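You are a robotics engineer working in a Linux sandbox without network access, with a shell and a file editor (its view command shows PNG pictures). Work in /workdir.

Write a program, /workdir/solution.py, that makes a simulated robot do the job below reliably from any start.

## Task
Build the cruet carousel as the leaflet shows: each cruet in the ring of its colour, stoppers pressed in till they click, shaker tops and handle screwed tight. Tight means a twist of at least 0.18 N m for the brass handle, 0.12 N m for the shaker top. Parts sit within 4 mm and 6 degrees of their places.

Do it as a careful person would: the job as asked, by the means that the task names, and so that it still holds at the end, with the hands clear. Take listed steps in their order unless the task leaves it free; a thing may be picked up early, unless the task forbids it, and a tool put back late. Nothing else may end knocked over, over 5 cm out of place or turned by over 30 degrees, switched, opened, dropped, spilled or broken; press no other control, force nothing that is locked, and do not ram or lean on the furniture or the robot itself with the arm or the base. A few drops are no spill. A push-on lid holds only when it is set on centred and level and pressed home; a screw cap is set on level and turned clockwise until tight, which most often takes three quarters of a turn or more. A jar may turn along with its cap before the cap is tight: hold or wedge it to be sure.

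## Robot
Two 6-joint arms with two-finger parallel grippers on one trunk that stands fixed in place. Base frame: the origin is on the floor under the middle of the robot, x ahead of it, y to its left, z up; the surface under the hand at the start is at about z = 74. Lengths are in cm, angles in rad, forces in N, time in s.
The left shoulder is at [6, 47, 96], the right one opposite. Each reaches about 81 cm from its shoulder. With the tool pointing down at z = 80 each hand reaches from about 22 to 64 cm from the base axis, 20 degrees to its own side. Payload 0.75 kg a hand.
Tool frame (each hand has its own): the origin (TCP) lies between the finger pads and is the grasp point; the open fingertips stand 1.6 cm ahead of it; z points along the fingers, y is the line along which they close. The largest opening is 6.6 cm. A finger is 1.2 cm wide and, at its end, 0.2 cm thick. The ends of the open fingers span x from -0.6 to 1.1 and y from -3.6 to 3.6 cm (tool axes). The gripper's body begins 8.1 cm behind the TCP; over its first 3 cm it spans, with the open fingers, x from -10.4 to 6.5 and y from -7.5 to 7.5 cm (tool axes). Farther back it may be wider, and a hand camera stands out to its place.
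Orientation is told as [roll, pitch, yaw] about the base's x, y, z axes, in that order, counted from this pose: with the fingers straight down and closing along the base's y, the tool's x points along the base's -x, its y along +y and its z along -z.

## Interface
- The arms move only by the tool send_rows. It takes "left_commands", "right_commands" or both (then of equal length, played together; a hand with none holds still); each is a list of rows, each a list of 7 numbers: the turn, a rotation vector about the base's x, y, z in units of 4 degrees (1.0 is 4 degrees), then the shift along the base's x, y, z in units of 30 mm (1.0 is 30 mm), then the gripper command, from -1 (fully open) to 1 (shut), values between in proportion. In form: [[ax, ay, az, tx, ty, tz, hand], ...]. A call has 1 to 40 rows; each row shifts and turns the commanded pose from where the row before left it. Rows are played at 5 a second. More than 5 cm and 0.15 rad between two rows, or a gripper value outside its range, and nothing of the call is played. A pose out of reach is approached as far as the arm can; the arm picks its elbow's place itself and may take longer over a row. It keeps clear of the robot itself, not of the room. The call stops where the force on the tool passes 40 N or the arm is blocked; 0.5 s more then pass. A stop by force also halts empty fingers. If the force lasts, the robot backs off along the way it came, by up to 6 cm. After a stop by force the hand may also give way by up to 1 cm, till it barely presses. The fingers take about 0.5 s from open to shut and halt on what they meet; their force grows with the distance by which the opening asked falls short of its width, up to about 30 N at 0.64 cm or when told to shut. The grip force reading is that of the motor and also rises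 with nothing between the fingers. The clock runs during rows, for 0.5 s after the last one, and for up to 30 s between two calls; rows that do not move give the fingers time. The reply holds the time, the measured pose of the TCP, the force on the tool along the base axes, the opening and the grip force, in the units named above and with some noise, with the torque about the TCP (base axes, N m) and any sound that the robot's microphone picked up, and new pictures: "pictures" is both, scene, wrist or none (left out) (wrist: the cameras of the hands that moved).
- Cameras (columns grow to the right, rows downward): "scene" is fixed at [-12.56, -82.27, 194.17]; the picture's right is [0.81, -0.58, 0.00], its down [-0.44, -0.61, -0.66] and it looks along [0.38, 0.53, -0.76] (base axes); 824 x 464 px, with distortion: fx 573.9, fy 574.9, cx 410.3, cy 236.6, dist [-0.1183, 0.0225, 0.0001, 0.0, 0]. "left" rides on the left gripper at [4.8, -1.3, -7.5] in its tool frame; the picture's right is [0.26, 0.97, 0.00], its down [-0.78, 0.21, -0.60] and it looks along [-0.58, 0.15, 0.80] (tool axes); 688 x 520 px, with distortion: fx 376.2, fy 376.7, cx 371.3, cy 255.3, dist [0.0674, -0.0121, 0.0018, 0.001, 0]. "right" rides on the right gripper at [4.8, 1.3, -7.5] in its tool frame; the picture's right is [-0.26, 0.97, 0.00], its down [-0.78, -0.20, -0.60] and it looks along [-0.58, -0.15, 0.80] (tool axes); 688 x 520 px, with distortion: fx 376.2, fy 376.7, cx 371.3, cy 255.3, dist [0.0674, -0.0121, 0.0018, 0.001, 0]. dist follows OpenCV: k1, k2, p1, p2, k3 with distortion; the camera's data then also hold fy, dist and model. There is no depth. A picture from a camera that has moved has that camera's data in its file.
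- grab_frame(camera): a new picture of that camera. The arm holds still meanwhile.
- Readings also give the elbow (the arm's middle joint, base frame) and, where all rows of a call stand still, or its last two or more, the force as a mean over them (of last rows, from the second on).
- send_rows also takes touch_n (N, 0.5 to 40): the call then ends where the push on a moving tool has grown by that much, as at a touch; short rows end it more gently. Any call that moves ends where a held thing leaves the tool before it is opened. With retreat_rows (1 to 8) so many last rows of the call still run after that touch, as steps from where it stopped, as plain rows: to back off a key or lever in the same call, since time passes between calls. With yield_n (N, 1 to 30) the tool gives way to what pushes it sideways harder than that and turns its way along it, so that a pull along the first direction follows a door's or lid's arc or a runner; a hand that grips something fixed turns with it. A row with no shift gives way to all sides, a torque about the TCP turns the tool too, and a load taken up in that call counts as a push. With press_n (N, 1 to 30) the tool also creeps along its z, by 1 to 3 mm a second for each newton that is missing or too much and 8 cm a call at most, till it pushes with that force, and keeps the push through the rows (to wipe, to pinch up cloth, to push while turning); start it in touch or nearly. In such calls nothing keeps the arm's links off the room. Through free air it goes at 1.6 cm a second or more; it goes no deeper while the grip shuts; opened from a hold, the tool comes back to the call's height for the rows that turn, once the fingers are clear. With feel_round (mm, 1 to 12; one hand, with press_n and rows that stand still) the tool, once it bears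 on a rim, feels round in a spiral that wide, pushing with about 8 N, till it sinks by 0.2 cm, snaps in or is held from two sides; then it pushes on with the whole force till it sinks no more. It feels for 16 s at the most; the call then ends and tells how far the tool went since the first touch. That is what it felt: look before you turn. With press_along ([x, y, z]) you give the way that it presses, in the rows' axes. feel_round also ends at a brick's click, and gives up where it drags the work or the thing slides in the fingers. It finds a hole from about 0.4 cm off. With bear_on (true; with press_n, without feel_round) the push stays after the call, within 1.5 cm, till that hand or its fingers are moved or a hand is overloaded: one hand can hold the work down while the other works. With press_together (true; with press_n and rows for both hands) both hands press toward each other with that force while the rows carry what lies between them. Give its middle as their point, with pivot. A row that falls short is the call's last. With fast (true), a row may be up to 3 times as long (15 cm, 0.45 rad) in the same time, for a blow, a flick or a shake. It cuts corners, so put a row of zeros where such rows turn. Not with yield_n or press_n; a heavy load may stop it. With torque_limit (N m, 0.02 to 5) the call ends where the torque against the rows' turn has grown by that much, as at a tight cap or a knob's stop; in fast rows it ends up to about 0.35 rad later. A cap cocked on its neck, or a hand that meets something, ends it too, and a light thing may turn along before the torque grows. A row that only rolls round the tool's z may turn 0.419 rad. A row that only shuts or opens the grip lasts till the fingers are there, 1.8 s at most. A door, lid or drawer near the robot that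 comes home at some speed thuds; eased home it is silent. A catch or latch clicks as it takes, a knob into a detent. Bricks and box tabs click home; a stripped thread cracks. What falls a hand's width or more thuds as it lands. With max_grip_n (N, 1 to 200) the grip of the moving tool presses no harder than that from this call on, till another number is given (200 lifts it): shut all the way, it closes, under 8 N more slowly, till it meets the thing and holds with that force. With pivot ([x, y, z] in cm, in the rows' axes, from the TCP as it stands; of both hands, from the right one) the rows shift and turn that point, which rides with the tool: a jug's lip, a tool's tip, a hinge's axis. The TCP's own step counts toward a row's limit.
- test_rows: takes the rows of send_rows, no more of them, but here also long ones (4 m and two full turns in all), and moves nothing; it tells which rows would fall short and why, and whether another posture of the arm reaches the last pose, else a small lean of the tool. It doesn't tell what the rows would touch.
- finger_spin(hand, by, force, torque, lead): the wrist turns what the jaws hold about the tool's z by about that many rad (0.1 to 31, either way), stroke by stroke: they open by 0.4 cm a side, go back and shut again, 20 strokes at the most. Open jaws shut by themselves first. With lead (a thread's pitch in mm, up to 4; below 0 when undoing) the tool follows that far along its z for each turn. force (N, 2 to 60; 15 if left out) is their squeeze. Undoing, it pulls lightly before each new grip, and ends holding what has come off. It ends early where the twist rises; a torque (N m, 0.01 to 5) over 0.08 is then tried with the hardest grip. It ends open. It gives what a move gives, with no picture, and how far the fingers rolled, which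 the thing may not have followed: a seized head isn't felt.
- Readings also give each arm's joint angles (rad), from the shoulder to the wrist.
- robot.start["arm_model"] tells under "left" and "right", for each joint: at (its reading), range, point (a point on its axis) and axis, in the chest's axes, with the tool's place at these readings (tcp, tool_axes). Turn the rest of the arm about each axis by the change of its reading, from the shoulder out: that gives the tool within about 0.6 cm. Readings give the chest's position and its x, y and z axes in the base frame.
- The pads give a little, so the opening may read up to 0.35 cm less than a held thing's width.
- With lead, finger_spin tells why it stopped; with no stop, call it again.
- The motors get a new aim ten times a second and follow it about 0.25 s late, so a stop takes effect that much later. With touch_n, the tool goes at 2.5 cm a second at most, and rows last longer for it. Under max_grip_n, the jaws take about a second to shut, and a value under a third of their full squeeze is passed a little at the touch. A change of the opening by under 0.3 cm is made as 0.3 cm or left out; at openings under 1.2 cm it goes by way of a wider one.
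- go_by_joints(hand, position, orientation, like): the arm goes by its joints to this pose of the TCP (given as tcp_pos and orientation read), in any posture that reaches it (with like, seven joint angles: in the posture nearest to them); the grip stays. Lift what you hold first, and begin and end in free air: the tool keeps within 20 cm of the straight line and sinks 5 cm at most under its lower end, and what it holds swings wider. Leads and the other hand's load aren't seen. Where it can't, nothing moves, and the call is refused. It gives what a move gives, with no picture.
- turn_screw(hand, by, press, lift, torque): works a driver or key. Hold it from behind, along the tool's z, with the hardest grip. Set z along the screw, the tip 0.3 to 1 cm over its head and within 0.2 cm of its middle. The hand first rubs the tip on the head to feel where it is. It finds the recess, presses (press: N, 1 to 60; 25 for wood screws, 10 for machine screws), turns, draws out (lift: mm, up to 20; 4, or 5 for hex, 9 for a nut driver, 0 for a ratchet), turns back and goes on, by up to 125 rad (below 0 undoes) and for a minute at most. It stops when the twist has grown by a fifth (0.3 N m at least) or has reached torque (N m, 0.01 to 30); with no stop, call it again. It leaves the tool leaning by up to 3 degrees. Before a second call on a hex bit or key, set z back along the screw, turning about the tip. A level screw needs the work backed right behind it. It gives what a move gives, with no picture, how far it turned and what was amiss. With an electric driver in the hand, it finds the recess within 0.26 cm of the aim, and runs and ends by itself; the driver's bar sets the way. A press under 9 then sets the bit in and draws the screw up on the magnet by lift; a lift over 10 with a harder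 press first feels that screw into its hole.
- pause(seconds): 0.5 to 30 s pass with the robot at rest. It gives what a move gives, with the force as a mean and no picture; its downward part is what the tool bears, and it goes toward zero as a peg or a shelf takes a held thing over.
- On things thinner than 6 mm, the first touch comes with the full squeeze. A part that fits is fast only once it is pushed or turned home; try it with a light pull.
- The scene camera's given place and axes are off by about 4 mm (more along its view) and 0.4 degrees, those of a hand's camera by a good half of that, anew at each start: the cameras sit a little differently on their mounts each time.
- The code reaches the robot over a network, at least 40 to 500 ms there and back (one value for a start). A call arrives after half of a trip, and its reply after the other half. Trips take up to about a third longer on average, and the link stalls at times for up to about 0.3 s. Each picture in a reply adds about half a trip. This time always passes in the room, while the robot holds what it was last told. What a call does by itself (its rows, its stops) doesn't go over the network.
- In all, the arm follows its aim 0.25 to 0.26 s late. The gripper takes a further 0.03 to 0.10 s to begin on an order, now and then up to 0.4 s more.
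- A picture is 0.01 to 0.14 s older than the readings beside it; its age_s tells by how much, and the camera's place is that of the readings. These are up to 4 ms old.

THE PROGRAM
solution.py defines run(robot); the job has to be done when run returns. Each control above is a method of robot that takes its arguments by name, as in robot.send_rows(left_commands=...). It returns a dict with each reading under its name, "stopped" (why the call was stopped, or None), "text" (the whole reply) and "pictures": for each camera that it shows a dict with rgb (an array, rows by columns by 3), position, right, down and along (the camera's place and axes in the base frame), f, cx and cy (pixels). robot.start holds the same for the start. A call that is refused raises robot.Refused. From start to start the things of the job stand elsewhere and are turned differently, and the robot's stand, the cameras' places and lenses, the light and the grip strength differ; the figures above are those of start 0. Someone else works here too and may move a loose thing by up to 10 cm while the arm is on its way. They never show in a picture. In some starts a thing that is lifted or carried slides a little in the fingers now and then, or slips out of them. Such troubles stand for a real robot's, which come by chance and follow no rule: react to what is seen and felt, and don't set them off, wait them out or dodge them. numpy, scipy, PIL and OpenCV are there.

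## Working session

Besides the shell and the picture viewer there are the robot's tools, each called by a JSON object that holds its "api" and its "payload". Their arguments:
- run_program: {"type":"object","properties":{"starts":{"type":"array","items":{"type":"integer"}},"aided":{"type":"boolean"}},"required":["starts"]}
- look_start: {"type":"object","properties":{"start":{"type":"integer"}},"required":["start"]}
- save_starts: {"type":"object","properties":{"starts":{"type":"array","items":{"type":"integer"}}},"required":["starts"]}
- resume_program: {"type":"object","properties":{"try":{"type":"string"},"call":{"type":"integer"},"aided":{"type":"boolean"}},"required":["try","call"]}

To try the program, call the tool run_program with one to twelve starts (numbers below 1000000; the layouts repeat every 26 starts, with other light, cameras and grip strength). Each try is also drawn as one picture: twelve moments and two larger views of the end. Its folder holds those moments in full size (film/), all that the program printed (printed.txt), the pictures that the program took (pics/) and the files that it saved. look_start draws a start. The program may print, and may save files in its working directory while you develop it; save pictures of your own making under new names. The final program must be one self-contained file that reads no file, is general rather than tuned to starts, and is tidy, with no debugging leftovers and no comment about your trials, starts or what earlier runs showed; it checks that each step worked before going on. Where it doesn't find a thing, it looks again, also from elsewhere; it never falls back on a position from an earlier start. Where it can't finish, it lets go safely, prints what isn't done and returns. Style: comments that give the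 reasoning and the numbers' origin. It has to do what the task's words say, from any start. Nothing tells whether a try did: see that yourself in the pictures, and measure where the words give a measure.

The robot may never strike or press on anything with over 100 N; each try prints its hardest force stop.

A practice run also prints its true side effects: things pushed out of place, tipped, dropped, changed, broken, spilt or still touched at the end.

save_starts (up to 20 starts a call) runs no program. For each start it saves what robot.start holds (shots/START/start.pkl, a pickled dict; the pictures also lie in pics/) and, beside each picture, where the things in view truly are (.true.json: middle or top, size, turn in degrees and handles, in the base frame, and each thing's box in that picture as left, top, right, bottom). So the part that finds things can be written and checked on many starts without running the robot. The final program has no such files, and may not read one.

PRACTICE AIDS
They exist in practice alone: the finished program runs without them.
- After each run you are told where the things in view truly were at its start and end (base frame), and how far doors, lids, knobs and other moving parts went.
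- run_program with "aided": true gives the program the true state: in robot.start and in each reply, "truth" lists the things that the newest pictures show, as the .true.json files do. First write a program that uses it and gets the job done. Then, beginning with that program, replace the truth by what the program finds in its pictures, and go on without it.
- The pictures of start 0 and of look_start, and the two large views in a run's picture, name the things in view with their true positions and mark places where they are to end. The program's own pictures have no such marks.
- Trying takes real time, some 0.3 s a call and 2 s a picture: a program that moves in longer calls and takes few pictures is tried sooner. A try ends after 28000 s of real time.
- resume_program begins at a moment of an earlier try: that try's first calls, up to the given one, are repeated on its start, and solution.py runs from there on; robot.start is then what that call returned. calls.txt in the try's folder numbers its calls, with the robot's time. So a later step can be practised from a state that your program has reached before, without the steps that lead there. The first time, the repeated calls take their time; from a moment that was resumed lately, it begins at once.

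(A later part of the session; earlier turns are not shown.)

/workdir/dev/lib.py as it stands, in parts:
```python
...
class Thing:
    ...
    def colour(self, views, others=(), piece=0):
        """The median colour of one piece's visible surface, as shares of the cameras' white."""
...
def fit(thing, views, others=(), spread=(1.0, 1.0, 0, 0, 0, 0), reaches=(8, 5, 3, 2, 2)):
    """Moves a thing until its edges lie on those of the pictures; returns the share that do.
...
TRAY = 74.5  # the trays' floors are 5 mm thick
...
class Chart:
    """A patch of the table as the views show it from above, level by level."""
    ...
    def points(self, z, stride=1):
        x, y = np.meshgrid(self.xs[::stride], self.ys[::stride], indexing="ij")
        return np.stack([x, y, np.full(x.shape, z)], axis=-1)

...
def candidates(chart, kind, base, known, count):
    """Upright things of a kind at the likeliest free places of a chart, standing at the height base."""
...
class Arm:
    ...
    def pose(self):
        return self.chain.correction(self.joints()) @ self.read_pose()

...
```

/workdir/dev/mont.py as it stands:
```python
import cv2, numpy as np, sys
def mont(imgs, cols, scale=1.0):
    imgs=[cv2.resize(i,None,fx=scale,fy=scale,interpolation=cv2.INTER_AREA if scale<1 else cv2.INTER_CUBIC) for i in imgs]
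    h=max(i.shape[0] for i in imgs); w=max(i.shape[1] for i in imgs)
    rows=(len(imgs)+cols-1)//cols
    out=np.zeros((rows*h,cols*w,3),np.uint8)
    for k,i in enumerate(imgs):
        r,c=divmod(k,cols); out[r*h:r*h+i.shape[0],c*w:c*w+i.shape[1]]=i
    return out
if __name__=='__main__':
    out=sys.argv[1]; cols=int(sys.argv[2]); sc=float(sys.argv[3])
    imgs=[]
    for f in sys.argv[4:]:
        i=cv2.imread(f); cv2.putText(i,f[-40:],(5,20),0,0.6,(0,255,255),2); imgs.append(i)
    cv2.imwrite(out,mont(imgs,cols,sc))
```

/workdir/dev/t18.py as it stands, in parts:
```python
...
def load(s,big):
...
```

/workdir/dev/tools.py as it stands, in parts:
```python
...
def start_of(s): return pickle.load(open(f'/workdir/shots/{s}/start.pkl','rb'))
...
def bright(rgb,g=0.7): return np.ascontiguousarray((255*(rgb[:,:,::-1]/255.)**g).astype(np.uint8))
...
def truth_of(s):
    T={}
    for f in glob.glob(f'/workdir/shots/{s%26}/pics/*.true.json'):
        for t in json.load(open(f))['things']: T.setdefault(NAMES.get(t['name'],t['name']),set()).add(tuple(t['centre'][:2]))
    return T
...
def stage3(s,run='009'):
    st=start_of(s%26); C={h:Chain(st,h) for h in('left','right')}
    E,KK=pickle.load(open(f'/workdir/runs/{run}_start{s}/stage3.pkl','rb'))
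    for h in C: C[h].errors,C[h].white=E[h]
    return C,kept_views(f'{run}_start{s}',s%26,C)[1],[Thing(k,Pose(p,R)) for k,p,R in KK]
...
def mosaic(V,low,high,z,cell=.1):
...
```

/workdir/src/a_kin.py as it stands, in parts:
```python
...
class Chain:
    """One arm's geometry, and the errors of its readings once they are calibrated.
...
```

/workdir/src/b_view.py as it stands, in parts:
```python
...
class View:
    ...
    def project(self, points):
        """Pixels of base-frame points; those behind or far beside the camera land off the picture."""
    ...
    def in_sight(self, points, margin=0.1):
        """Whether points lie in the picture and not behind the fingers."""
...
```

```bash
cd /workdir; cat src/f_find.py src/g_arm.py; cat dev/ex6.py dev/devrun.py
```

```text
def calibrate(views, chains, tracks, things=(), rounds=12):
    """Finds both arms' reading errors from the feature tracks and, once found, the parts' edges.

    The features tie the views together; the parts, which stand at known heights, fix the rest.
    Returns the share of the features that fit.
    """
    prior, each = np.tile(Chain.SPREAD, len(chains)) ** -2.0, len(Chain.SPREAD)
    for k in range(rounds):
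        H, g, follow, share = feature_equations(views, chains, tracks, 1.5 if things else max(1.5, 40 * 0.6 ** k))
        H, g = H + np.diag(prior), g + prior * np.concatenate([chain.errors for chain in chains])
        solutions = []
        for thing in things:
            rows = [np.zeros((0, len(g) + 4))]
            for view in views:
                J, offset, weight, points = edge_equations(thing, view, things, max(2.0, 6.0 - 1.5 * k))
                by_error = np.zeros((len(J), len(g)))
                first = each * chains.index(view.chain)
                by_camera = -np.c_[J[:, :3], np.cross(points - view.pose.p, J[:, :3])]
                by_error[:, first:first + each] = by_camera @ view.by_errors()
                # Neighbouring edge points err alike: a part counts for some 40 of them in a view.
                weight = weight * 40.0 / (40.0 + weight.sum()) / 0.5 ** 2
                rows.append(np.c_[J[:, [0, 1, 5]], by_error, -offset] * np.sqrt(weight)[:, None])
            A = np.concatenate(rows)
            N = A.T @ A
            solved = np.linalg.solve(N[:3, :3] + np.diag([1.0, 1.0, 100.0]), N[:3, 3:])
            N = N[3:, 3:] - N[3:, :3] @ solved
            H, g = H + N[:-1, :-1], g + N[:-1, -1]
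            solutions.append(solved)
        step = -np.linalg.solve(H, g)
        follow(step)
        for thing, solved in zip(things, solutions):
            x, y, spin = -solved @ np.r_[step, 1.0]
            thing.pose = thing.pose.moved(np.array([x, y, 0, 0, 0, spin]))
        for i, chain in enumerate(chains):
            chain.errors += step[each * i:each * i + each]
        for view in views:
            view.update()
    return share


class Chart:
    """A patch of the table as the views show it from above, level by level."""

    def __init__(self, views, low, high, cell=0.1):
        self.views, self.cell = views, cell
        self.xs, self.ys = (np.arange(a, b, cell) for a, b in zip(low, high))
        self.fields = {}

    def points(self, z, stride=1):
        x, y = np.meshgrid(self.xs[::stride], self.ys[::stride], indexing="ij")
        return np.stack([x, y, np.full(x.shape, z)], axis=-1)

    def from_above(self, view, z):
        """A view redrawn on the level z: (slices of the chart, colours, weights); None if it shows none of it."""
        coarse = self.points(z, 8)
        pixels = view.project(coarse).astype(np.float32)
        rise = view.pose.p - coarse
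        far = np.linalg.norm(rise, axis=-1)
        # Far and slanting parts of a view are too coarse to count.
        weight = view.clear_at(pixels) * np.clip(4 * (rise[..., 2] / far - 0.45), 0, 1) * np.clip((50 - far) / 20, 0, 1)
        i, j = np.nonzero(weight)
        if len(i) < 4 or i.min() == i.max() or j.min() == j.max():
            return None
        part = np.s_[i.min():i.max() + 1, j.min():j.max() + 1]
        size = (8 * (j.max() - j.min()), 8 * (i.max() - i.min()))
        fine = [cv2.warpAffine(a[part].astype(np.float32), np.diag([8.0, 8.0, 1.0])[:2], size) for a in (pixels, weight)]
        return (np.s_[8 * i.min():8 * i.max(), 8 * j.min():8 * j.max()],
                cv2.remap(view.smooth, fine[0], None, cv2.INTER_LINEAR).astype(np.float32), fine[1] * view.clear_at(fine[0]))

    def field(self, z):
        """The mean direction of edges on a level, as a complex number of twice their angle, and its weight.

        Edges that truly lie on the level agree between the views; all others average out.
        """
        z = round(z, 1)
        if z not in self.fields:
            total, count = (np.zeros((len(self.xs), len(self.ys)), kind) for kind in (np.complex64, np.float32))
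            for view in self.views:
                drawn = self.from_above(view, z)
                if drawn:
                    part, colours, weight = drawn
                    root = np.sqrt(colours + 15.0)  # as in edge_strength
                    gx, gy = (cv2.Sobel(root, cv2.CV_32F, *order) for order in ((0, 1), (1, 0)))
                    xx, yy, xy = (np.einsum("ijk,ijk->ij", a, b) for a, b in ((gx, gx), (gy, gy), (gx, gy)))
                    total[part] += weight * (xx - yy + 2j * xy) / (xx + yy + 1.5)
                    count[part] += weight
            self.fields[z] = total / (count + 0.3)
        return self.fields[z]

    def circles(self, radius, z):
        """How well a circle on the level z shows round each point of the chart (up to 1)."""
        n = int(radius / self.cell) + 3
        offset = (np.arange(-n, n + 1)[:, None] + 1j * np.arange(-n, n + 1)) * self.cell
        ring = np.exp(-((np.abs(offset) - radius) / self.cell) ** 2)
        kernel = ring / ring.sum() * np.exp(2j * np.angle(offset))
        field = self.field(z)
        return sum(cv2.filter2D(np.ascontiguousarray(a), -1, b.astype(np.float32), borderType=cv2.BORDER_CONSTANT)
                   for a, b in ((field.real, kernel.real), (field.imag, kernel.imag)))

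    def peaks(self, score, count, apart):
        places, score = [], score.copy()
        n = int(apart / self.cell)
        for _ in range(count):
            i, j = np.unravel_index(score.argmax(), score.shape)
            places.append((self.xs[i], self.ys[j], float(score[i, j])))
            score[max(i - n, 0):i + n + 1, max(j - n, 0):j + n + 1] = -1
        return places


# The circles (radius, height) by which each kind is first spotted from above.
MARKS = {
    "foot": [(5.32, 1.55), (3.89, 1.55), (8.5, 1.0)],
    "cage": [(6.1, 1.0), (0.65, 1.87)],
    "ball": [(1.05, 1.0)],
    "platter": [(9.8, 0.95), (1.69, 3.22)],
    "collar": [(1.4, 0.8), (0.5, 0.8)],
    "handle": [(0.78, 6.33), (1.27, 5.81)],
    "pepper": [(1.4, 6.0), (1.03, 6.0)],
    "salt": [(1.4, 6.0), (1.03, 6.0)],
    "chilli": [(2.0, 4.8), (1.64, 4.8)],
    "vinegar": [(1.08, 7.62), (0.65, 7.62)],
    "soy": [(1.08, 7.62), (0.65, 7.62)],
    "lid": [(2.0, 0.98)],
    "stopper": [(0.81, 2.53), (1.1, 2.05)],
    "top": [(1.66, 1.56)],
}


def candidates(chart, kind, base, known, count):
    """Upright things of a kind at the likeliest free places of a chart, standing at the height base."""
    score = sum(chart.circles(r, base + z) for r, z in MARKS[kind]) / len(MARKS[kind])
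    shape = KINDS[kind][0][0]
    for other in known:
        if other.pose.p[2] + other.height > base + 0.2 and other.pose.p[2] < base + 0.4:
            apart = np.hypot(chart.xs[:, None] - other.pose.p[0], chart.ys - other.pose.p[1])
            score[apart < other.radius + shape.radius - 0.8] = -1
    things = []
    for x, y, merit in chart.peaks(score, count, 1.2):
        if merit > 0.2:
            thing = Thing(kind, Pose([x, y, base]))
            if len(thing.pieces) > 1:
                find_spin(thing, chart.views)
            things.append(thing)
    return things


def find_spin(thing, views, others=()):
    """Turns the cage or the platter about its axis until its pockets or rings lie on those of the pictures.

    It turns by half their pitch at the most, so each piece keeps its number.
    """
    pitch = 2 * math.pi / (len(thing.pieces) - 1)
    shape, offset = thing.pieces[1]
    spins = np.arange(-0.5, 0.5, 0.01) * pitch
    phi = np.arange(20) * math.pi / 10
    out = np.c_[np.cos(phi), np.sin(phi), 0 * phi]
    centres = np.array([[turn(UP * spin) @ piece[1] for piece in thing.pieces[1:]] for spin in spins])
    total, count = np.zeros(len(spins)), np.zeros(len(spins))
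    for view in views:
        if view.may_show(thing.middle(), thing.size):
            # Inside a pocket or ring the colour is another than just outside.
            inner, outer = (view.project(thing.pose.apply(centres[:, :, None] + out * (shape.radius + d)
                                                          + UP * (shape.height + 1.0) / 2)) for d in (-0.45, 0.45))
            flat = inner.reshape(len(spins), -1, 2).astype(np.float32)
            clear = view.clear_at(flat) * view.clear_at(outer.reshape(flat.shape).astype(np.float32))
            change = np.linalg.norm(np.sqrt(view.sample(inner) + 15) - np.sqrt(view.sample(outer) + 15), axis=-1)
            total += (np.minimum(change, 3.0).reshape(clear.shape) * clear).sum(axis=1)
            count += clear.sum(axis=1)
    thing.pose = Pose(thing.pose.p, thing.pose.R @ turn(UP * spins[np.argmax(total / (count + 10))]))


FULL_OPENING = 6.6
WRIST_REACH = 59.2  # shoulder to wrist; the arm is straight at 60.6, and steers badly just before


class Arm:
    """Moves one hand to true poses, in spite of reading errors and joint friction."""

    # A joint follows its command only once that leads by this much (its friction over its stiffness).
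    PLAY = np.radians([0.2, 0.65, 0.25, 0.2, 0.25, 0.3])
    RUN = np.radians([0.7, 1.6, 0.8, 1.0, 1.0, 1.5])
    SENSE = np.array([1.0, 1.0, 1.0, 1.0, 1.0, 1.0])

    def __init__(self, link, side):
        self.link, self.side = link, side
        self.chain = Chain(link.reply, side)
        self.slack = np.zeros(6)  # how far each joint's command is thought to lead it
        self.grip = -1.0

    def reading(self, name):
        return self.link.reply[self.side + "_" + name]

    @property
    def opening(self):
        return float(self.reading("grip_width"))

    def read_pose(self):
        return Pose(self.reading("tcp_pos"), Rotation.from_euler("xyz", self.reading("orientation")).as_matrix() @ TOOL_DOWN)

    def joints(self):
        """Read joint angles, sharpened by the tool's pose, which is told more finely."""
        q = np.array(self.reading("joint angles"))[Chain.JOINTS]
        miss = self.chain.frames(q)[0].twist_to(self.read_pose())
        J = self.chain.jacobian(q) * np.array([1, 1, 1, 20, 20, 20])[:, None]
        return q + np.linalg.solve(J.T @ J + 0.5 * np.eye(6), J.T @ (miss * [1, 1, 1, 20, 20, 20]))

    def pose(self):
        return self.chain.correction(self.joints()) @ self.read_pose()

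    def bearing(self, point):
        """The heading from the shoulder to a point."""
        return math.atan2(point[1] - self.chain.shoulder[1], point[0] - self.chain.shoulder[0])

    def reach_left(self, pose):
        """How much nearer than its limit the wrist is for this pose (cm)."""
        wrist = pose.p - pose.R[:, 2] * np.linalg.norm(self.chain.tool.p - self.chain.points[4])
        return WRIST_REACH - np.linalg.norm(wrist - self.chain.shoulder - self.chain.errors[12:15])

    def joints_for(self, pose):
        """The joint readings at which the hand truly has this pose; None if it can't."""
        q = self.chain.solve(self.chain.base().inverse() @ pose) if self.reach_left(pose) > -0.9 else None
        if q is None:
            return None
        q = q - self.chain.errors[:6]
        inside = (q > self.chain.limits[:, 0] + 0.04) & (q < self.chain.limits[:, 1] - 0.04)
        return q if inside.all() and q[4] > 0.12 else None

    def way(self, start, goal, pace):
        """Poses a row apart from start to goal, with gentle ends and at most pace cm a row.

        The way bends round the shoulder, so it is in reach if both its ends are.
        """
        centre = self.chain.shoulder * [1, 1, 0]
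        swing = wrap(self.bearing(goal.p) - self.bearing(start.p))
        back = turn(-UP * swing)
        twist = start.twist_to(Pose(back @ (goal.p - centre) + centre, back @ goal.R))
        rows = max(np.linalg.norm(goal.p - start.p) / pace, (np.linalg.norm(twist[3:]) + abs(swing)) / 0.12)
        ramp = min(2, int(rows / 2))
        steps = np.r_[np.arange(1, ramp + 1) / (ramp + 1), np.ones(max(1, math.ceil(rows - ramp)))]
        steps = np.r_[steps, steps[:ramp][::-1]]
        poses = []
        for share in np.cumsum(steps) / steps.sum():
            R = turn(UP * swing * share)
            poses.append(Pose(centre - R @ centre, R) @ start.moved(twist * share))
        return poses

    def joints_along(self, poses):
        path = [self.joints_for(pose) for pose in poses]
        for pose, q in zip(poses, path):
            if q is None:
                raise Trouble("the %s hand can't reach %s" % (self.side, np.round(pose.p, 1)))
        return path

    def rows_for(self, path):
        """Rows that take the joints along path, each joint's command leading it by its play."""
        q = self.joints()
        command = self.chain.frames(q + self.slack)[0]
        rows = []
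        for aim in path:
            # A joint that has hardly anything to do is left in its friction.
            urge = np.clip(np.abs(aim - q) / np.radians(0.12) - 0.25, 0, 1)
            self.slack = self.slack + urge * (np.sign(aim - q) * self.PLAY - self.slack)
            q, target = aim, self.chain.frames(aim + self.slack)[0]
            twist = command.twist_to(target)
            pieces = math.ceil(max(np.linalg.norm(twist[:3]) / 4.9, np.linalg.norm(twist[3:]) / 0.147, 1e-9))
            rows += [row(twist / pieces, self.grip)] * pieces
            command = target
        return rows

    def path_through(self, goals, pace):
        poses = [self.pose()]
        for goal in goals:
            poses += self.way(poses[-1], goal, pace)
        return self.joints_along(poses[1:])

    def move(self, *goals, pace=4.0, **options):
        return self.link.send({self: self.rows_for(self.path_through(goals, pace))}, **options)

    def run_in(self, q, lift):
        """Joint angles of a short last run to q in which every joint slides one way.

        The hand comes down by lift; joints that have no part in that still go by more than their
        play, so that they all stop the same distance behind their commands each time.
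        """
        down = np.linalg.lstsq(self.chain.jacobian(q), np.r_[-UP, 0, 0, 0], rcond=1e-4)[0]
        sense = np.where(np.abs(down) > 0.001, np.sign(down), self.SENSE)
        run = sense * np.maximum(np.abs(down) * lift, self.RUN)
        return [q - run * share for share in (1.0, 1.0, 0.65, 0.3, 0.0)]

    def approach(self, goal, via=(), lift=1.5, pace=4.0):
        """Comes to goal from a little above; returns what is left of the way (a twist)."""
        path = self.run_in(self.joints_along([goal])[0], lift)
        top = self.chain.true_pose(path[0])
        self.link.send({self: self.rows_for(self.path_through([*via, top], pace)[:-1] + path)})
        return self.pose().twist_to(goal)

    def set_opening(self, width, **options):
        self.grip = float(np.clip(1 - 2 * width / FULL_OPENING, -1, 1))
        self.link.send({self: [row(np.zeros(6), self.grip)]}, **options)

    def facing(self, target, distance, yaw, lean):
        """The pose at which the camera sees target from that distance, between the fingertips."""
        eye = np.array([4.8, 1.3 if self.side == "right" else -1.3, -7.5])
        R = attitude(yaw, lean)
        return Pose(target - R @ (eye + distance * unit(np.array([0.0, 0.0, 2.5]) - eye)), R)

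    def look(self):
        picture = self.link.call("grab_frame", camera=self.side)["pictures"][self.side]
        return View(picture, self.chain, self.joints(), self.read_pose(), self.opening)


def row(twist, grip):
    """A row of send_rows: turns count in 4 degrees, shifts in 3 cm."""
    return [float(x) for x in np.r_[np.degrees(twist[3:]) / 4, twist[:3] / 3, grip]]


class Trouble(Exception):
    """A step did not go as planned."""


class Link:
    """The line to the robot; keeps the newest readings."""

    def __init__(self, robot):
        self.robot = robot
        self.reply = dict(robot.start)

    def call(self, name, **arguments):
        answer = getattr(self.robot, name)(**arguments)
        self.reply.update(answer)
        return answer

    def send(self, rows_by_arm, **options):
        """Plays rows, 40 at a call, for one hand or both; ends early where a call is stopped."""
        length = max(len(rows) for rows in rows_by_arm.values())
        for first in range(0, length, 40):
            commands = {arm.side + "_commands": (rows + [row(np.zeros(6), arm.grip)] * (length - len(rows)))[first:first + 40]
                        for arm, rows in rows_by_arm.items()}
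            if self.call("send_rows", **commands, **options)["stopped"]:
                break
        return self.reply["stopped"]
SURVEY = [(40, 46, 30, 0.0, -0.1), (57, 47, 31, 0.4, 0.15), (53, 33, 31, 0.9, 0.35), (37, 24, 28, 0.5, -0.2),
          (63, 27, 33, -0.2, 0.25), (36, 36, 28, -0.6, -0.25), (46, 28, 29, -1.0, 0.0), (52, 18, 31, -1.5, 0.35),
          (64, 6, 42, -0.5, 0.6), (49, 4, 31, -0.8, 0.25), (36, 6, 31, -1.1, 0.1), (58, 14, 36, 0.0, 0.4)]
def run(robot):
    link=Link(robot); A={h:Arm(link,h) for h in('left','right')}
    for k in range(len(SURVEY)):
        rows={}
        for h,s in(('left',1),('right',-1)):
            x,y,d,yaw,lean=SURVEY[k if s>0 else -1-k]
            a=A[h]; g=a.facing(np.array([x,s*y,TABLE]),d,s*yaw,lean)
            rows[a]=a.rows_for(a.path_through([g],4.5))
        st=link.send(rows)
        if st or 'reach' in link.reply['text']: print(link.reply['text'])
        for h in A: keep(A[h].look(),'s',h)
    dump(); print('t',link.reply['t'])
    # approach test
    rng=np.random.default_rng(1); A['left'].move(Pose([25,35,100],attitude(0))); a=A['right']; out=[]
    for k in range(4):
        T=np.array([rng.uniform(32,50),rng.uniform(-45,-5),90]); g=Pose(T,attitude(a.bearing(T)+rng.uniform(-.7,.7),rng.choice([0,.35])))
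        if a.joints_for(g) is None: continue
        es=[]
        for i in range(4):
            e=a.approach(g); es.append(np.r_[10*e[:3],np.degrees(e[3:])]); out.append((k,i,np.degrees(a.joints_for(g)-a.joints()),es[-1]))
        g2=g.shifted(-UP*1.5); a.move(g2,pace=.5); e=a.pose().twist_to(g2); out.append((k,4,np.degrees(a.joints_for(g2)-a.joints()),np.r_[10*e[:3],np.degrees(e[3:])]))
    pickle.dump(out,open('out.pkl','wb'))

import pickle, os, time
np.set_printoptions(precision=2,suppress=True,linewidth=200)
VIEWS=[]
def keep(v,tag,side):
    VIEWS.append(dict(tag=tag,side=side,rgb=v.rgb,read=(v.read.p,v.read.R),focal=v.focal,centre=v.centre,dist=v.dist,q=v.q,tool=(v.read_tool.p,v.read_tool.R),opening=v.opening,errors=v.chain.errors.copy()))
    return v
def dump(): pickle.dump(VIEWS,open('views.pkl','wb'))
def say(arm,tag=''):
    r=arm.link.reply
    print(f"{tag} t={r['t']:.0f} {arm.side[0]} p={arm.pose().p} F={arm.reading('wrist_force')} T={arm.reading('ft_torque')} w={arm.opening} gf={arm.reading('finger_force')} stop={r['stopped']}",[l for l in r['text'].split('\n') if not l.startswith(('left_','right_','chest','t:')) and 'joints allow' not in l and l!=r['stopped']] or '')
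def cam_at(arm,target,dist,yaw,lean):
    R=attitude(yaw,lean); return Pose(np.array(target)-R@(np.array([4.8,1.3 if arm.side=='right' else -1.3,-7.5])+dist*unit(np.array([-4.8,-1.3 if arm.side=='right' else 1.3,10.]))),R)
```

```bash
cd /workdir; cat dev/tools.py dev/t16.py dev/t20.py dev/prof.py; ls runs runs/009_start0 v | head -120
```

```text
import sys,pickle,time; sys.path.insert(0,'/workdir/dev')
from lib import *
from mont import mont
np.set_printoptions(precision=2,suppress=True,linewidth=200)
def rd_pose(r,h): return Pose(r[h+'_tcp_pos'],Rotation.from_euler('xyz',r[h+'_orientation']).as_matrix()@TOOL_DOWN)
def start_of(s): return pickle.load(open(f'/workdir/shots/{s}/start.pkl','rb'))
def old_views(run,chains,tags=None):
    V=[]
    for tag,r in pickle.load(open(f'/workdir/runs/{run}/log.pkl','rb')):
        if tags and tag not in tags: continue
        for h,p in r['pictures'].items():
            v=View(p,chains[h],np.array(r[h+'_joint angles'])[Chain.JOINTS],rd_pose(r,h),r[h+'_grip_width']); v.h=h; v.tag=tag; v.truth=r.get('truth'); V.append(v)
    return V
def bright(rgb,g=0.7): return np.ascontiguousarray((255*(rgb[:,:,::-1]/255.)**g).astype(np.uint8))
def kept_views(run,s,chains=None):
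    st=start_of(s); C=chains or {h:Chain(st,h) for h in('left','right')}; V=[]
    for d in pickle.load(open(f'/workdir/runs/{run}/views.pkl','rb')):
        if chains is None: C[d['side']].errors=np.r_[d['errors'],np.zeros(5)][:17]
        R=d['read'][1]
        pic=dict(rgb=d['rgb'],position=d['read'][0],right=R[:,0],down=R[:,1],along=R[:,2],f=d['focal'][0],fy=d['focal'][1],cx=d['centre'][0],cy=d['centre'][1],dist=d['dist'])
        v=View(pic,C[d['side']],d['q'],Pose(*d['tool']),d['opening']); v.h=d['side']; v.tag=d['tag']; V.append(v)
    return C,V
def upright(im): return np.ascontiguousarray(im[::-1,::-1])
import json,glob,os
NAMES={'carousel foot':'foot','ball cage':'cage','steel ball':'ball','bamboo platter':'platter','brass collar':'collar','soy bottle':'soy','vinegar bottle':'vinegar','chilli pot':'chilli','chilli pot lid':'lid','salt shaker':'salt','pepper shaker':'pepper','brass handle':'handle'}
def truth_of(s):
    T={}
    for f in glob.glob(f'/workdir/shots/{s%26}/pics/*.true.json'):
        for t in json.load(open(f))['things']: T.setdefault(NAMES.get(t['name'],t['name']),set()).add(tuple(t['centre'][:2]))
    return T
def survey(s,run='009'):
    C,V=kept_views(f'{run}_start{s}',s); f=f'/workdir/runs/{run}_start{s}/tracks.pkl'
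    for c in C.values(): c.errors[:]=0
    for v in V: v.update()
    if not os.path.exists(f): pickle.dump(feature_tracks(V),open(f,'wb'))
    tr=pickle.load(open(f,'rb')); sh=calibrate(V,list(C.values()),tr)
    return C,V,tr,sh
SS=[0,1,3,4,9,10,18,19,20,24]
def stage3(s,run='009'):
    st=start_of(s%26); C={h:Chain(st,h) for h in('left','right')}
    E,KK=pickle.load(open(f'/workdir/runs/{run}_start{s}/stage3.pkl','rb'))
    for h in C: C[h].errors,C[h].white=E[h]
    return C,kept_views(f'{run}_start{s}',s%26,C)[1],[Thing(k,Pose(p,R)) for k,p,R in KK]
def overlay(v,things,g=.7):
    im=bright(v.rgb,g)
    for t in things:
        for q in v.project(t.outline(v,things,4.)[0]): cv2.circle(im,(int(round(q[0])),int(round(q[1]))),0,(255,0,255),-1)
    return upright(im)
def mosaic(V,low,high,z,cell=.1):
    ch=Chart(V,low,high,cell); tot=np.zeros((len(ch.xs),len(ch.ys),3),np.float32); cnt=np.zeros(tot.shape[:2],np.float32); cov=cnt.copy()
    for v in V:
        d=ch.from_above(v,z)
        if d:
            p,c,w=d; P=ch.points(z)[p]; r=v.pose.p-P; cov[p]+=w; w=w*(r[...,2]/np.linalg.norm(r,axis=-1))**30
            tot[p]+=c/v.chain.white*220*w[...,None]; cnt[p]+=w
    im=np.clip(tot/np.maximum(cnt,1e-20)[...,None],0,255).astype(np.uint8)
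    return upright(bright(im,.8)),cov[::-1,::-1]
def zoom(v,c,half,out=300,things=(),g=.7):
    uv=v.project(np.array(c)[None])[0]; s=half*v.focal[0]/v.pose.local(c)[2]
    k=out/(2*s); M=np.array([[-k,0,out/2+k*uv[0]],[0,-k,out/2+k*uv[1]]])
    im=cv2.warpAffine(bright(v.rgb,g),M,(out,out),flags=cv2.INTER_CUBIC)
    for t in things:
        for q in v.project(t.outline(v,things,3.0)[0])@M[:,:2].T+M[:,2]: cv2.circle(im,(int(round(q[0])),int(round(q[1]))),1,(255,0,255),-1)
    return im
from tools import *
ims=[]
for s in SS:
    C,V,tr,sh=survey(s); T=truth_of(s); t1=time.time()
    for c in C.values(): c.white=np.percentile(np.concatenate([v.smooth[::6,::6].reshape(-1,3) for v in V if v.chain is c]),98,axis=0)
    ch=Chart(V,(15,-66),(84,64)); K=[]
    for k in('foot','cage','platter'): K+=candidates(ch,k,TABLE if k=='foot' else TRAY,K,1)
    for k,n in(('chilli',1),('salt',2),('collar',1)): K+=candidates(ch,k,TRAY,K,n)
    for t in K: fit(t,V,K,(.5,.5,0,0,0,.05),(6,4,3))
    sh=calibrate(V,list(C.values()),tr,K,6)
    T['salt']|=T['pepper']
    P=np.array([t.pose.p[:2] for t in K]); Q=np.array([min(T[t.kind],key=lambda q:np.hypot(*(q-t.pose.p[:2]))) for t in K])
    d=P-Q; A=np.zeros((len(P),2,3)); A[:,0,0]=A[:,1,1]=1; A[:,0,2]=-P[:,1]; A[:,1,2]=P[:,0]-45; x=np.linalg.lstsq(A.reshape(-1,3),d.ravel(),rcond=None)[0]
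    print(s,'gauge',x*[10,10,57],'rest mm',np.round(10*(d.ravel()-A.reshape(-1,3)@x),1),'%.2f'%sh,'%.1f s'%(time.time()-t1))
    for c in C.values(): print('    ',np.degrees(c.errors[:6]),c.errors[6:9],np.degrees(c.errors[9:12]),c.errors[12:15],np.degrees(c.errors[15:]))
    pickle.dump(({h:(c.errors,c.white) for h,c in C.items()},[(t.kind,t.pose.p,t.pose.R) for t in K]),open(f'/workdir/runs/009_start{s}/stage3.pkl','wb'))
from tools import *
R={}
for s in SS:
    C,V,K=stage3(s); K=K[:3]; T=truth_of(s); t1=time.time()
    ch=Chart(V,(15,-66),(84,64))
    for k,n in(('chilli',1),('salt',2),('soy',2),('handle',1),('lid',1),('top',2),('collar',1),('stopper',2),('ball',6)):
        L=[]
        for t in candidates(ch,k,TRAY,K,n+4):
            sh=fit(t,V,K,(.3,.3,0,0,0,0),(4,2,2)); L.append((sh,t))
        L.sort(key=lambda x:-x[0]); K+=[t for _,t in L[:n]]
        R.setdefault(k,[]).append((s,[(sh,t.colour(V,K),t.pose.p) for sh,t in L],n))
    R.setdefault('rings',[]).append([K[2].colour(V,K,i) for i in range(6)]+[K[0].colour(V,K),K[1].colour(V,K)])
    print(s,'%.1f'%(time.time()-t1),end=' ')
print()
for k,v in R.items():
    if k=='rings':
        for x in v[:4]: print(*x)
        continue
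    print(k)
    for s,L,n in v: print('  ',s,' '.join('%.2f'%x[0] for x in L[:n]),'|',' '.join('%.2f'%x[0] for x in L[n:n+2]),*[x[1] for x in L[:min(n,2)]],'| next',L[n][1] if len(L)>n else '')
from tools import *
import lib
st=start_of(0); C={h:Chain(st,h) for h in('left','right')}
E=pickle.load(open('cal0b.pkl','rb'))
for h in C: C[h].errors=E[h].copy()
V=kept_views('007_start0',0,C)[1]
def rectified(v,c,R,Z,ppc=60,sec=None):
    d=v.pose.p-c; d[2]=0; d=unit(d); e=np.cross(UP,d)
    rs=np.arange(-R,R,1/ppc); zs=np.arange(Z,-0.7,-1/ppc)
    P=c+rs[None,:,None]*e+zs[:,None,None]*UP
    uv=v.project(P).astype(np.float32)
    im=cv2.remap(bright(v.rgb,0.6),uv,None,cv2.INTER_CUBIC)
    return im
def crop(v,thing,half,out=420,draw=True,others=()):
    c=thing.pose.apply(UP*thing.height/2); uv=v.project(c[None])[0]; s=half*v.focal[0]/v.pose.local(c)[2]
    k=out/(2*s); M=np.array([[-k,0,out/2+k*uv[0]],[0,-k,out/2+k*uv[1]]])
    im=cv2.warpAffine(bright(v.rgb,0.65),M,(out,out),flags=cv2.INTER_CUBIC)
    if draw:
        p,n=thing.outline(v,others,3.0)
        for q in v.project(p)@M[:,:2].T+M[:,2]: cv2.circle(im,(int(round(q[0])),int(round(q[1]))),1,(255,0,255),-1)
    return im
def good_views(thing,maxd=22,share=.9):
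    W=[]
    for v in V:
        if np.linalg.norm(v.pose.p-thing.pose.p)<maxd:
            P=thing.pose.apply(np.concatenate([np.array([thing.radius*heading(a)+UP*z for a in np.arange(8)*.785]) for z in(0,thing.height)]))
            if v.in_sight(P).mean()>=share: W.append(v)
    return W
def elev(v,t): d=v.pose.p-t.pose.p; return math.atan2(d[2],math.hypot(d[0],d[1]))
def circle_search(c,r,zs,span=3,maxd=24):
    best=(-1,)
    W=[v for v in V if np.linalg.norm(v.pose.p-c)<maxd and v.in_sight(c[None]+[[0,0,0],[1,0,0],[-1,0,0],[0,1,0],[0,-1,0]]).all()][:14]
    phi=np.linspace(0,2*np.pi,16,endpoint=False); e=np.c_[np.cos(phi),np.sin(phi),0*phi]; t=np.c_[-np.sin(phi),np.cos(phi),0*phi]
    g=np.arange(-span,span,.08); X,Y=np.meshgrid(g,g)
    for z in zs:
        P=np.stack([c[0]+X,c[1]+Y,0*X+z],-1)[...,None,:]+r*e; tot=0
        for v in W:
            uv=v.project(P); a=unit(v.project(P[len(g)//2,len(g)//2]+0.01*t)-uv[len(g)//2,len(g)//2]); nn=a[...,::-1]*[1,-1]
            A=v.sample(uv+nn*1.5);B=v.sample(uv-nn*1.5)
            s=np.linalg.norm(A-B,axis=-1)/np.sqrt((A+B).mean(-1)/2+15); tot=tot+(s/(s+2)).mean(-1)
        k=np.unravel_index(tot.argmax(),tot.shape)
        if tot[k]>best[0]: best=(tot[k],c[0]+X[k],c[1]+Y[k],z)
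    return np.array(best)/[len(W),1,1,1]
def pfit(kind,secf,par,places,z0=74.62,rims=None,reaches=(12,8,6,4,3,3,2,2,2,2),prior=.15,fixed=(),maxd=22,share=.8,others=(),limbs=True,zs=.05):
    """secf(**par) -> section; fits par and the places"""
    names=[n for n in par if n not in fixed]; par=dict(par); p0=dict(par)
    def build():
        s=np.array(secf(**par),float); KINDS[kind]=lib._one(s,rims=None if rims is None else s[rims],limbs=limbs); return s
    build(); T=[Thing(kind,Pose([*p,z0])) for p in places]; WW=[good_views(t,maxd,share) for t in T]
    n=len(names)+3*len(T)
    for reach in reaches:
        s=build(); D=np.array([(np.array(secf(**{**par,k:par[k]+1e-3}))-s)/1e-3 for k in names])
        H=np.zeros((n,n)); g=np.zeros(n); good=cnt=0
        for i,(t,W) in enumerate(zip(T,WW)):
            T[i]=t=Thing(kind,t.pose)
            for v in W:
                J,off,w,P=edge_equations(t,v,others,reach)
                if len(P)<6: continue
                L=t.pose.local(P); rz=np.c_[np.hypot(L[:,0],L[:,1]),L[:,2]]
                a,b=s[:-1],s[1:]; u=np.clip(((rz[:,None]-a)*(b-a)).sum(-1)/np.maximum(((b-a)**2).sum(-1),1e-9),0,1)
                k=np.linalg.norm(a+u[...,None]*(b-a)-rz[:,None],axis=-1).argmin(1); u=u[np.arange(len(k)),k]
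                d=D[:,k]*(1-u)[:,None]+D[:,k+1]*u[:,None]
                rad=unit(L*[1,1,0]); Jp=(d[...,0]*(J[:,:3]*rad).sum(1)+d[...,1]*J[:,2]).T
                A=np.zeros((len(P),n)); A[:,:len(names)]=Jp; A[:,len(names)+3*i:len(names)+3*i+3]=J[:,:3]
                N=J[:,:3]@v.pose.R[:,:2]*0.03   # each view may be 0.3 mm off
                M=np.linalg.inv(N.T@(N*w[:,None])+np.eye(2)*4); B=A.T@(N*w[:,None])
                H+=A.T@(A*w[:,None])-B@M@B.T; g+=A.T@(w*off)-B@M@(N.T@(w*off)); good+=w.sum(); cnt+=len(w)
        for j,k in enumerate(names): H[j,j]+=10/prior**2; g[j]-=10*(par[k]-p0[k])/prior**2
        for i,t in enumerate(T): j=len(names)+3*i+2; H[j,j]+=10/zs**2; g[j]-=10*(t.pose.p[2]-z0)/zs**2
        d=np.linalg.solve(H+1e-3*np.eye(n),g)
        for j,k in enumerate(names): par[k]+=d[j]
        for i,t in enumerate(T): t.pose=t.pose.shifted(d[len(names)+3*i:][:3])
    s=build(); T=[Thing(kind,t.pose) for t in T]
    print(kind,{k:round(float(x),2) for k,x in par.items()},[t.pose.p for t in T],'share %.2f'%(good/cnt),[len(W) for W in WW])
    return T,WW
def show(t,W,n=5,size=360,k=1.35,draw=True):
    W=sorted(W,key=lambda v:elev(v,t)); I=np.round(np.linspace(0,1,n)**1.6*(len(W)-1)).astype(int)
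    return [crop(W[i],t,max(t.radius,t.height/2)*k,size,draw) for i in I]
runs:
002_start1
004_start0
005_start0
005_start3
005_start9
006_start0
007_start0
008_start0
008_start9
009_start0
009_start1
009_start10
009_start18
009_start19
009_start20
009_start24
009_start3
009_start4
009_start9

runs/009_start0:
calls.txt
film
film.png
out.pkl
pics
printed.txt
solution.py
stage2.pkl
stage3.pkl
tracks.pkl
views.pkl

v:
a.png
b.png
```

View /workdir/start0/pics/000_scene.png

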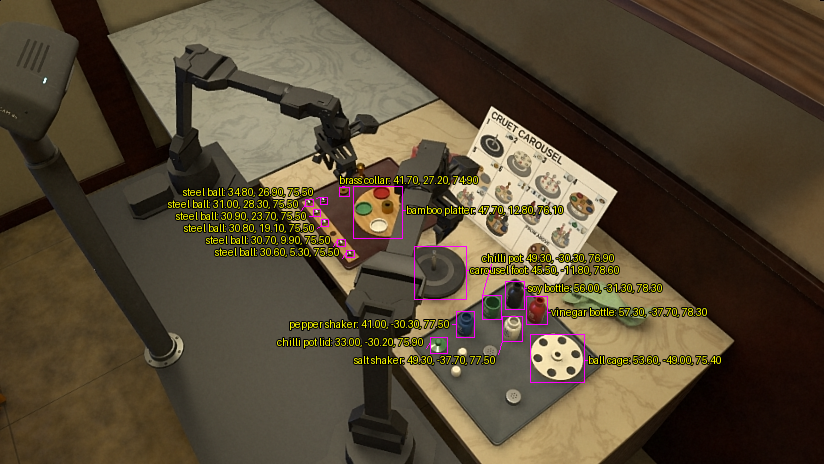

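```bash
cd /workdir/dev; sed -i 's/C\[h\].errors=E\[h\].copy()/C[h].errors=np.r_[E[h],np.zeros(5)][:17]/' prof.py; grep -l stopper t*.py; cat t21.py t22.py; cat > t23.py <<'E'
from tools import *
C,V,K=stage3(1); K=K[:3]
ch=Chart(V,(15,-66),(84,64))
for k,n in(('chilli',1),('salt',2),('soy',2),('handle',1),('lid',1),('top',2),('collar',1),('stopper',2),('ball',6)):
    L=[]
    for t in candidates(ch,k,TRAY,K,n+4):
        sh=fit(t,V,K,(.3,.3,0,0,0,0),(4,2,2)); L.append((sh,t))
    L.sort(key=lambda x:-x[0]); K+=[t for _,t in L[:n]]
    for sh,t in L[:n]: print(k,t.pose.p,'%.2f'%sh,t.colour(V,K))
for t in K[:3]: print(t.kind,t.pose.p)
print(truth_of(1))
im,cov=mosaic(V,(15,-66),(84,64),TRAY); cv2.imwrite('../v/a.png',im)
E
python t23.py
```

```text
t10.py
t15.py
t20.py
from tools import *
ims=[]
for s in (3,10,18,19,20):
    C,V,K=stage3(s); im,cov=mosaic(V,(20,-62),(82,60),76,.13); cv2.putText(im,str(s),(10,30),0,1,(0,255,255),2); ims.append(im)
ims.append(cv2.applyColorMap(np.clip(cov*40,0,255).astype(np.uint8),cv2.COLORMAP_JET))
cv2.imwrite('/workdir/v/a.png',mont(ims,2))
from tools import *
ims=[]
for s,(u,w) in ((3,(555,363)),(10,(1534-939,394)),(18,(543,906-477)),(20,(740,1350-954))):
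    C,V,K=stage3(s); c=np.array([82-w*.13,60-u*.13,75.1]); print(c)
    W=sorted([v for v in V if v.in_sight(c[None]).all()],key=lambda v:np.linalg.norm(v.pose.p-c))[:3]
    ims+=[zoom(v,c,4,300) for v in W]+[np.zeros((300,300,3),np.uint8)]*(3-len(W))
cv2.imwrite('/workdir/v/a.png',mont(ims,6))
chilli [ 45.14 -20.34  74.5 ] 0.61 [0.13 0.22 0.15]
salt [ 45.98 -28.94  74.5 ] 0.56 [0.53 0.53 0.51]
salt [ 38.63 -18.73  74.5 ] 0.48 [0.17 0.24 0.38]
soy [ 38.7  -43.17  74.5 ] 0.59 [0.38 0.15 0.13]
soy [ 52.74 -27.    74.5 ] 0.45 [0.11 0.12 0.11]
handle [46.51 37.53 74.5 ] 0.63 [0.35 0.22 0.04]
lid [ 39.78 -28.96  74.5 ] 0.60 [0.32 0.53 0.36]
top [ 37.06 -36.55  74.5 ] 0.62 [0.56 0.54 0.48]
top [ 27.57 -40.96  74.5 ] 0.54 [0.52 0.5  0.44]
collar [40.1  38.82 74.5 ] 0.68 [0.58 0.46 0.13]
stopper [ 31.95 -18.48  74.5 ] 0.51 [0.72 0.7  0.64]
stopper [ 53.45 -19.9   74.5 ] 0.50 [0.73 0.74 0.72]
ball [33.7  38.52 74.5 ] 0.53 [0.34 0.31 0.3 ]
ball [27.08 24.19 74.5 ] 0.40 [0.5  0.43 0.34]
ball [27.04 28.84 74.5 ] 0.34 [0.47 0.43 0.36]
ball [26.92 37.98 74.5 ] 0.32 [0.55 0.51 0.49]
ball [27.17 19.8  74.5 ] 0.32 [0.49 0.44 0.33]
ball [29.69 33.99 74.5 ] 0.30 [0.41 0.4  0.33]
foot [37.21 -3.09 74.  ]
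cage [ 49.51 -39.02  74.5 ]
platter [44.03 22.74 74.5 ]
{'foot': {(36.4, -3.1)}, 'cage': {(48.6, -39.0)}, 'ball': {(26.3, 24.2), (26.3, 19.6), (33.0, 38.5), (26.3, 28.8), (26.3, 15.0), (28.9, 33.7)}, 'platter': {(43.3, 22.7)}, 'collar': {(39.4, 38.8)}, 'soy': {(51.9, -27.0)}, 'vinegar': {(37.8, -43.1)}, 'chilli': {(44.3, -20.3)}, 'lid': {(38.9, -28.9)}, 'salt': {(45.1, -28.9)}, 'pepper': {(37.8, -18.7)}}
```

View /workdir/v/a.png

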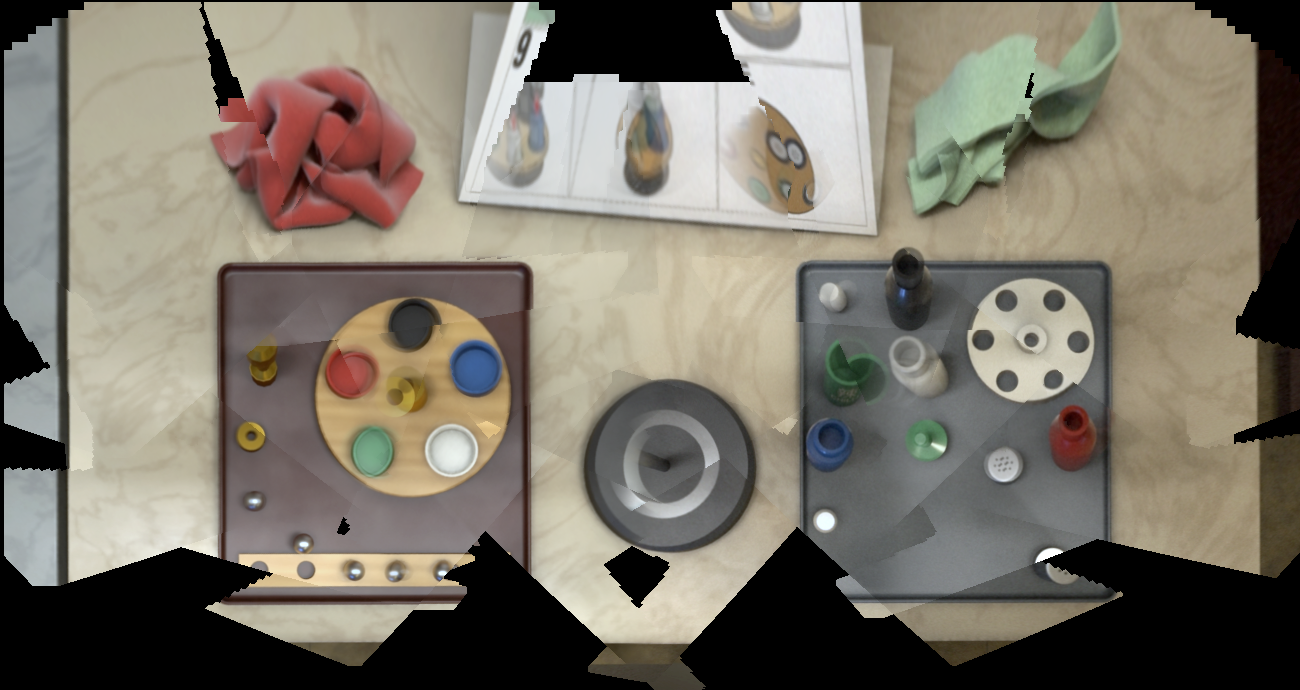

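```bash
cd /workdir/dev; python - <<'E'
from tools import *
j=json.load(open('/workdir/shots/1/pics/000_scene.true.json')); print({k:v for k,v in j.items() if k!='things'}); 
for t in j['things'][:3]: print(t)
print(sorted({t['name'] for s in range(26) for f in glob.glob(f'/workdir/shots/{s}/pics/*.true.json') for t in json.load(open(f))['things']}))
c=Chain(start_of(1),'left'); print(np.linalg.norm(c.tool.p-c.points[4]),c.limits, c.shoulder)
for s in range(26):
    T=truth_of(s); f=np.array(list(T['foot'])[0]); B=np.array(list(T['ball'])); sx=np.median(B[:,0]) 
    R=np.array([p for k in('soy','vinegar','chilli','lid','salt','pepper') for p in T.get(k,[])])
    print(s,f,'L %.0f R %.0f'%(np.hypot(*(f-[6,47])),np.hypot(*(f-[6,-47]))),'strip x %.1f y %.1f..%.1f'%(B[:,0].min(),B[:,1].min(),B[:,1].max()),'right y max %.1f'%R[:,1].max())
E
```

```text
{'time_s': 0.0}
{'name': 'carousel foot', 'centre': [36.4, -3.1, 78.6], 'size': [17.0, 17.0, 9.2], 'yaw': 101.0, 'tilt': 0, 'foot_top_z': [74.0, 83.1], 'box': [372, 201, 466, 270]}
{'name': 'ball cage', 'centre': [48.6, -39.0, 75.4], 'size': [12.2, 12.0, 1.9], 'yaw': -90.0, 'tilt': 0, 'foot_top_z': [74.5, 76.4], 'box': [404, 168, 454, 186]}
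{'name': 'steel ball', 'centre': [33.0, 38.5, 75.5], 'size': [2.0, 2.0, 2.0], 'yaw': 161.0, 'tilt': 0, 'foot_top_z': [74.5, 76.5], 'box': [305, 371, 322, 389]}
['ball cage', 'bamboo platter', 'brass collar', 'carousel foot', 'chilli pot', 'chilli pot lid', 'pepper shaker', 'salt shaker', 'soy bottle', 'steel ball', 'vinegar bottle']
19.972729886807297 [[-3.05  3.05]
 [-1.82  1.22]
 [ 0.03  3.11]
 [-3.05  3.05]
 [-1.83  2.2 ]
 [-3.05  3.05]] [ 6.   46.98 95.99]
0 [ 45.5 -11.8] L 71 R 53 strip x 30.6 y 5.3..28.3 right y max -30.2
1 [36.4 -3.1] L 59 R 53 strip x 26.3 y 15.0..38.5 right y max -18.7
2 [44.5 -7.8] L 67 R 55 strip x 31.3 y 10.0..33.0 right y max -24.7
3 [51.4  6.6] L 61 R 70 strip x 41.3 y 25.0..48.7 right y max -9.4
4 [49.3 -8.3] L 70 R 58 strip x 41.3 y 10.0..33.1 right y max -23.5
5 [53.8  1.1] L 66 R 68 strip x 41.3 y 20.0..43.0 right y max -15.0
6 [ 51.7 -10.5] L 73 R 58 strip x 35.5 y 4.9..25.4 right y max -28.4
7 [43.7  2.1] L 59 R 62 strip x 36.3 y 20.0..42.4 right y max -15.3
8 [45.2 -2.3] L 63 R 59 strip x 36.3 y 15.0..38.0 right y max -18.4
9 [57.4 -5.2] L 73 R 66 strip x 46.3 y 10.0..33.0 right y max -23.4
10 [50.2  7.5] L 59 R 70 strip x 36.3 y 25.0..48.0 right y max -10.3
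11 [50.4  8.1] L 59 R 71 strip x 41.3 y 25.0..48.0 right y max -10.3
12 [51.7 -9.6] L 73 R 59 strip x 36.3 y 10.0..33.0 right y max -23.5
13 [46.1 -3.2] L 64 R 59 strip x 29.8 y 16.0..39.0 right y max -18.7
14 [51.8 -8. ] L 72 R 60 strip x 41.3 y 10.0..33.0 right y max -23.5
15 [50.5 -1.1] L 66 R 64 strip x 36.3 y 15.0..38.0 right y max -20.3
16 [46.7 -7.1] L 68 R 57 strip x 36.3 y 10.0..33.8 right y max -23.4
17 [47.9  2.7] L 61 R 65 strip x 31.3 y 20.0..43.0 right y max -15.3
18 [43.4  8.5] L 54 R 67 strip x 31.3 y 25.0..48.6 right y max -9.9
19 [59. -5.] L 74 R 68 strip x 41.3 y 15.0..38.0 right y max -20.3
20 [ 53.3 -12.6] L 76 R 58 strip x 36.3 y 5.0..28.0 right y max -28.9
21 [43.9  8. ] L 54 R 67 strip x 36.3 y 25.0..48.8 right y max -9.4
22 [46.2  0.4] L 62 R 62 strip x 29.6 y 22.2..44.4 right y max -14.0
23 [46.1 -7.8] L 68 R 56 strip x 36.3 y 10.0..33.0 right y max -23.9
24 [38.5  2.1] L 55 R 59 strip x 31.3 y 20.0..41.6 right y max -13.6
25 [ 48.5 -10. ] L 71 R 56 strip x 36.3 y 10.0..33.3 right y max -23.5
```

```bash
cd /workdir/dev; cat > t24.py <<'E'
from prof import *
import re
print(open('t15.py').read())
T,WW=None,None
E
cat t15.py | head -20; grep -n stopper t10.py; cat > t24.py <<'E'
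from tools import *
ims=[]
for s,(u,w) in ((3,(555,363)),(10,(1534-939,394)),(18,(543,906-477)),(20,(740,1350-954))):
    C,V,K=stage3(s); c=np.array([82-w*.13,60-u*.13,75.1])
    W=sorted([v for v in V if v.in_sight(c[None]).all()],key=lambda v:np.linalg.norm(v.pose.p-c))[:2]
    for v in W:
        g=np.arange(-3,3,1/60); X,Y=np.meshgrid(-g,-g,indexing='ij'); P=np.stack([c[0]+X,c[1]+Y,0*X+75.0],-1)
        im=cv2.remap(bright(v.rgb),v.project(P).astype(np.float32),None,cv2.INTER_CUBIC)
        for k in range(0,360,60): im[k,:12]=(0,0,255); im[:12,k]=(0,0,255)
        cv2.putText(im,str(np.round(v.pose.p-c)),(5,350),0,.5,(0,0,255),1); ims.append(im)
cv2.imwrite('/workdir/v/a.png',mont(ims,4))
E
python t24.py
```

```text
from tools import *
for s in SS:
    t=time.time(); C,V,tr,sh=survey(s); T=truth_of(s); t1=time.time()
    print(s,'tracks',len(tr[4]),len(tr[0]),'share %.2f'%sh,'per view',np.bincount(tr[0]),'%.1f'%(t1-t))
    ch=Chart(V,(15,-66),(84,64))
    for k,m in MARKS.items():
        if k in('salt','soy'): continue
        sc=sum(ch.circles(r,(TABLE if k=='foot' else TRAY)+z) for r,z in m)/len(m)
        tt=np.array(list(T.get(k,set())|T.get({'pepper':'salt','vinegar':'soy'}.get(k),set()))).reshape(-1,2)
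        n={'ball':6,'pepper':2,'vinegar':2,'stopper':2,'top':2}.get(k,1)
        P=ch.peaks(sc,n+2,1.5)
        if s in SS[:3]: print('  ',k,' '.join('%.2f%s'%(p[2],'' if not len(tt) or np.hypot(*(tt-p[:2]).T).min()>1.5 else '(%.1f)'%(10*np.hypot(*(tt-p[:2]).T).min())) for p in P))
    print('   %.1f s'%(time.time()-t1))
3:T,W=pfit('stopper',lambda r0,z0,r1,r2,z2,z3,r4,z4:[(0,0),(r0,0),(r0,z0),(r1,z0),(r2,z2),(r2,z3),(r4,z4),(0,z4)],dict(r0=.5,z0=.8,r1=.75,r2=1,z2=1.1,z3=2.1,r4=.72,z4=2.55),[(32.24,-38.12),(36.24,-35.28)],rims=[1,3,4,6],reaches=(5,4,3,3,2,2,2))
```

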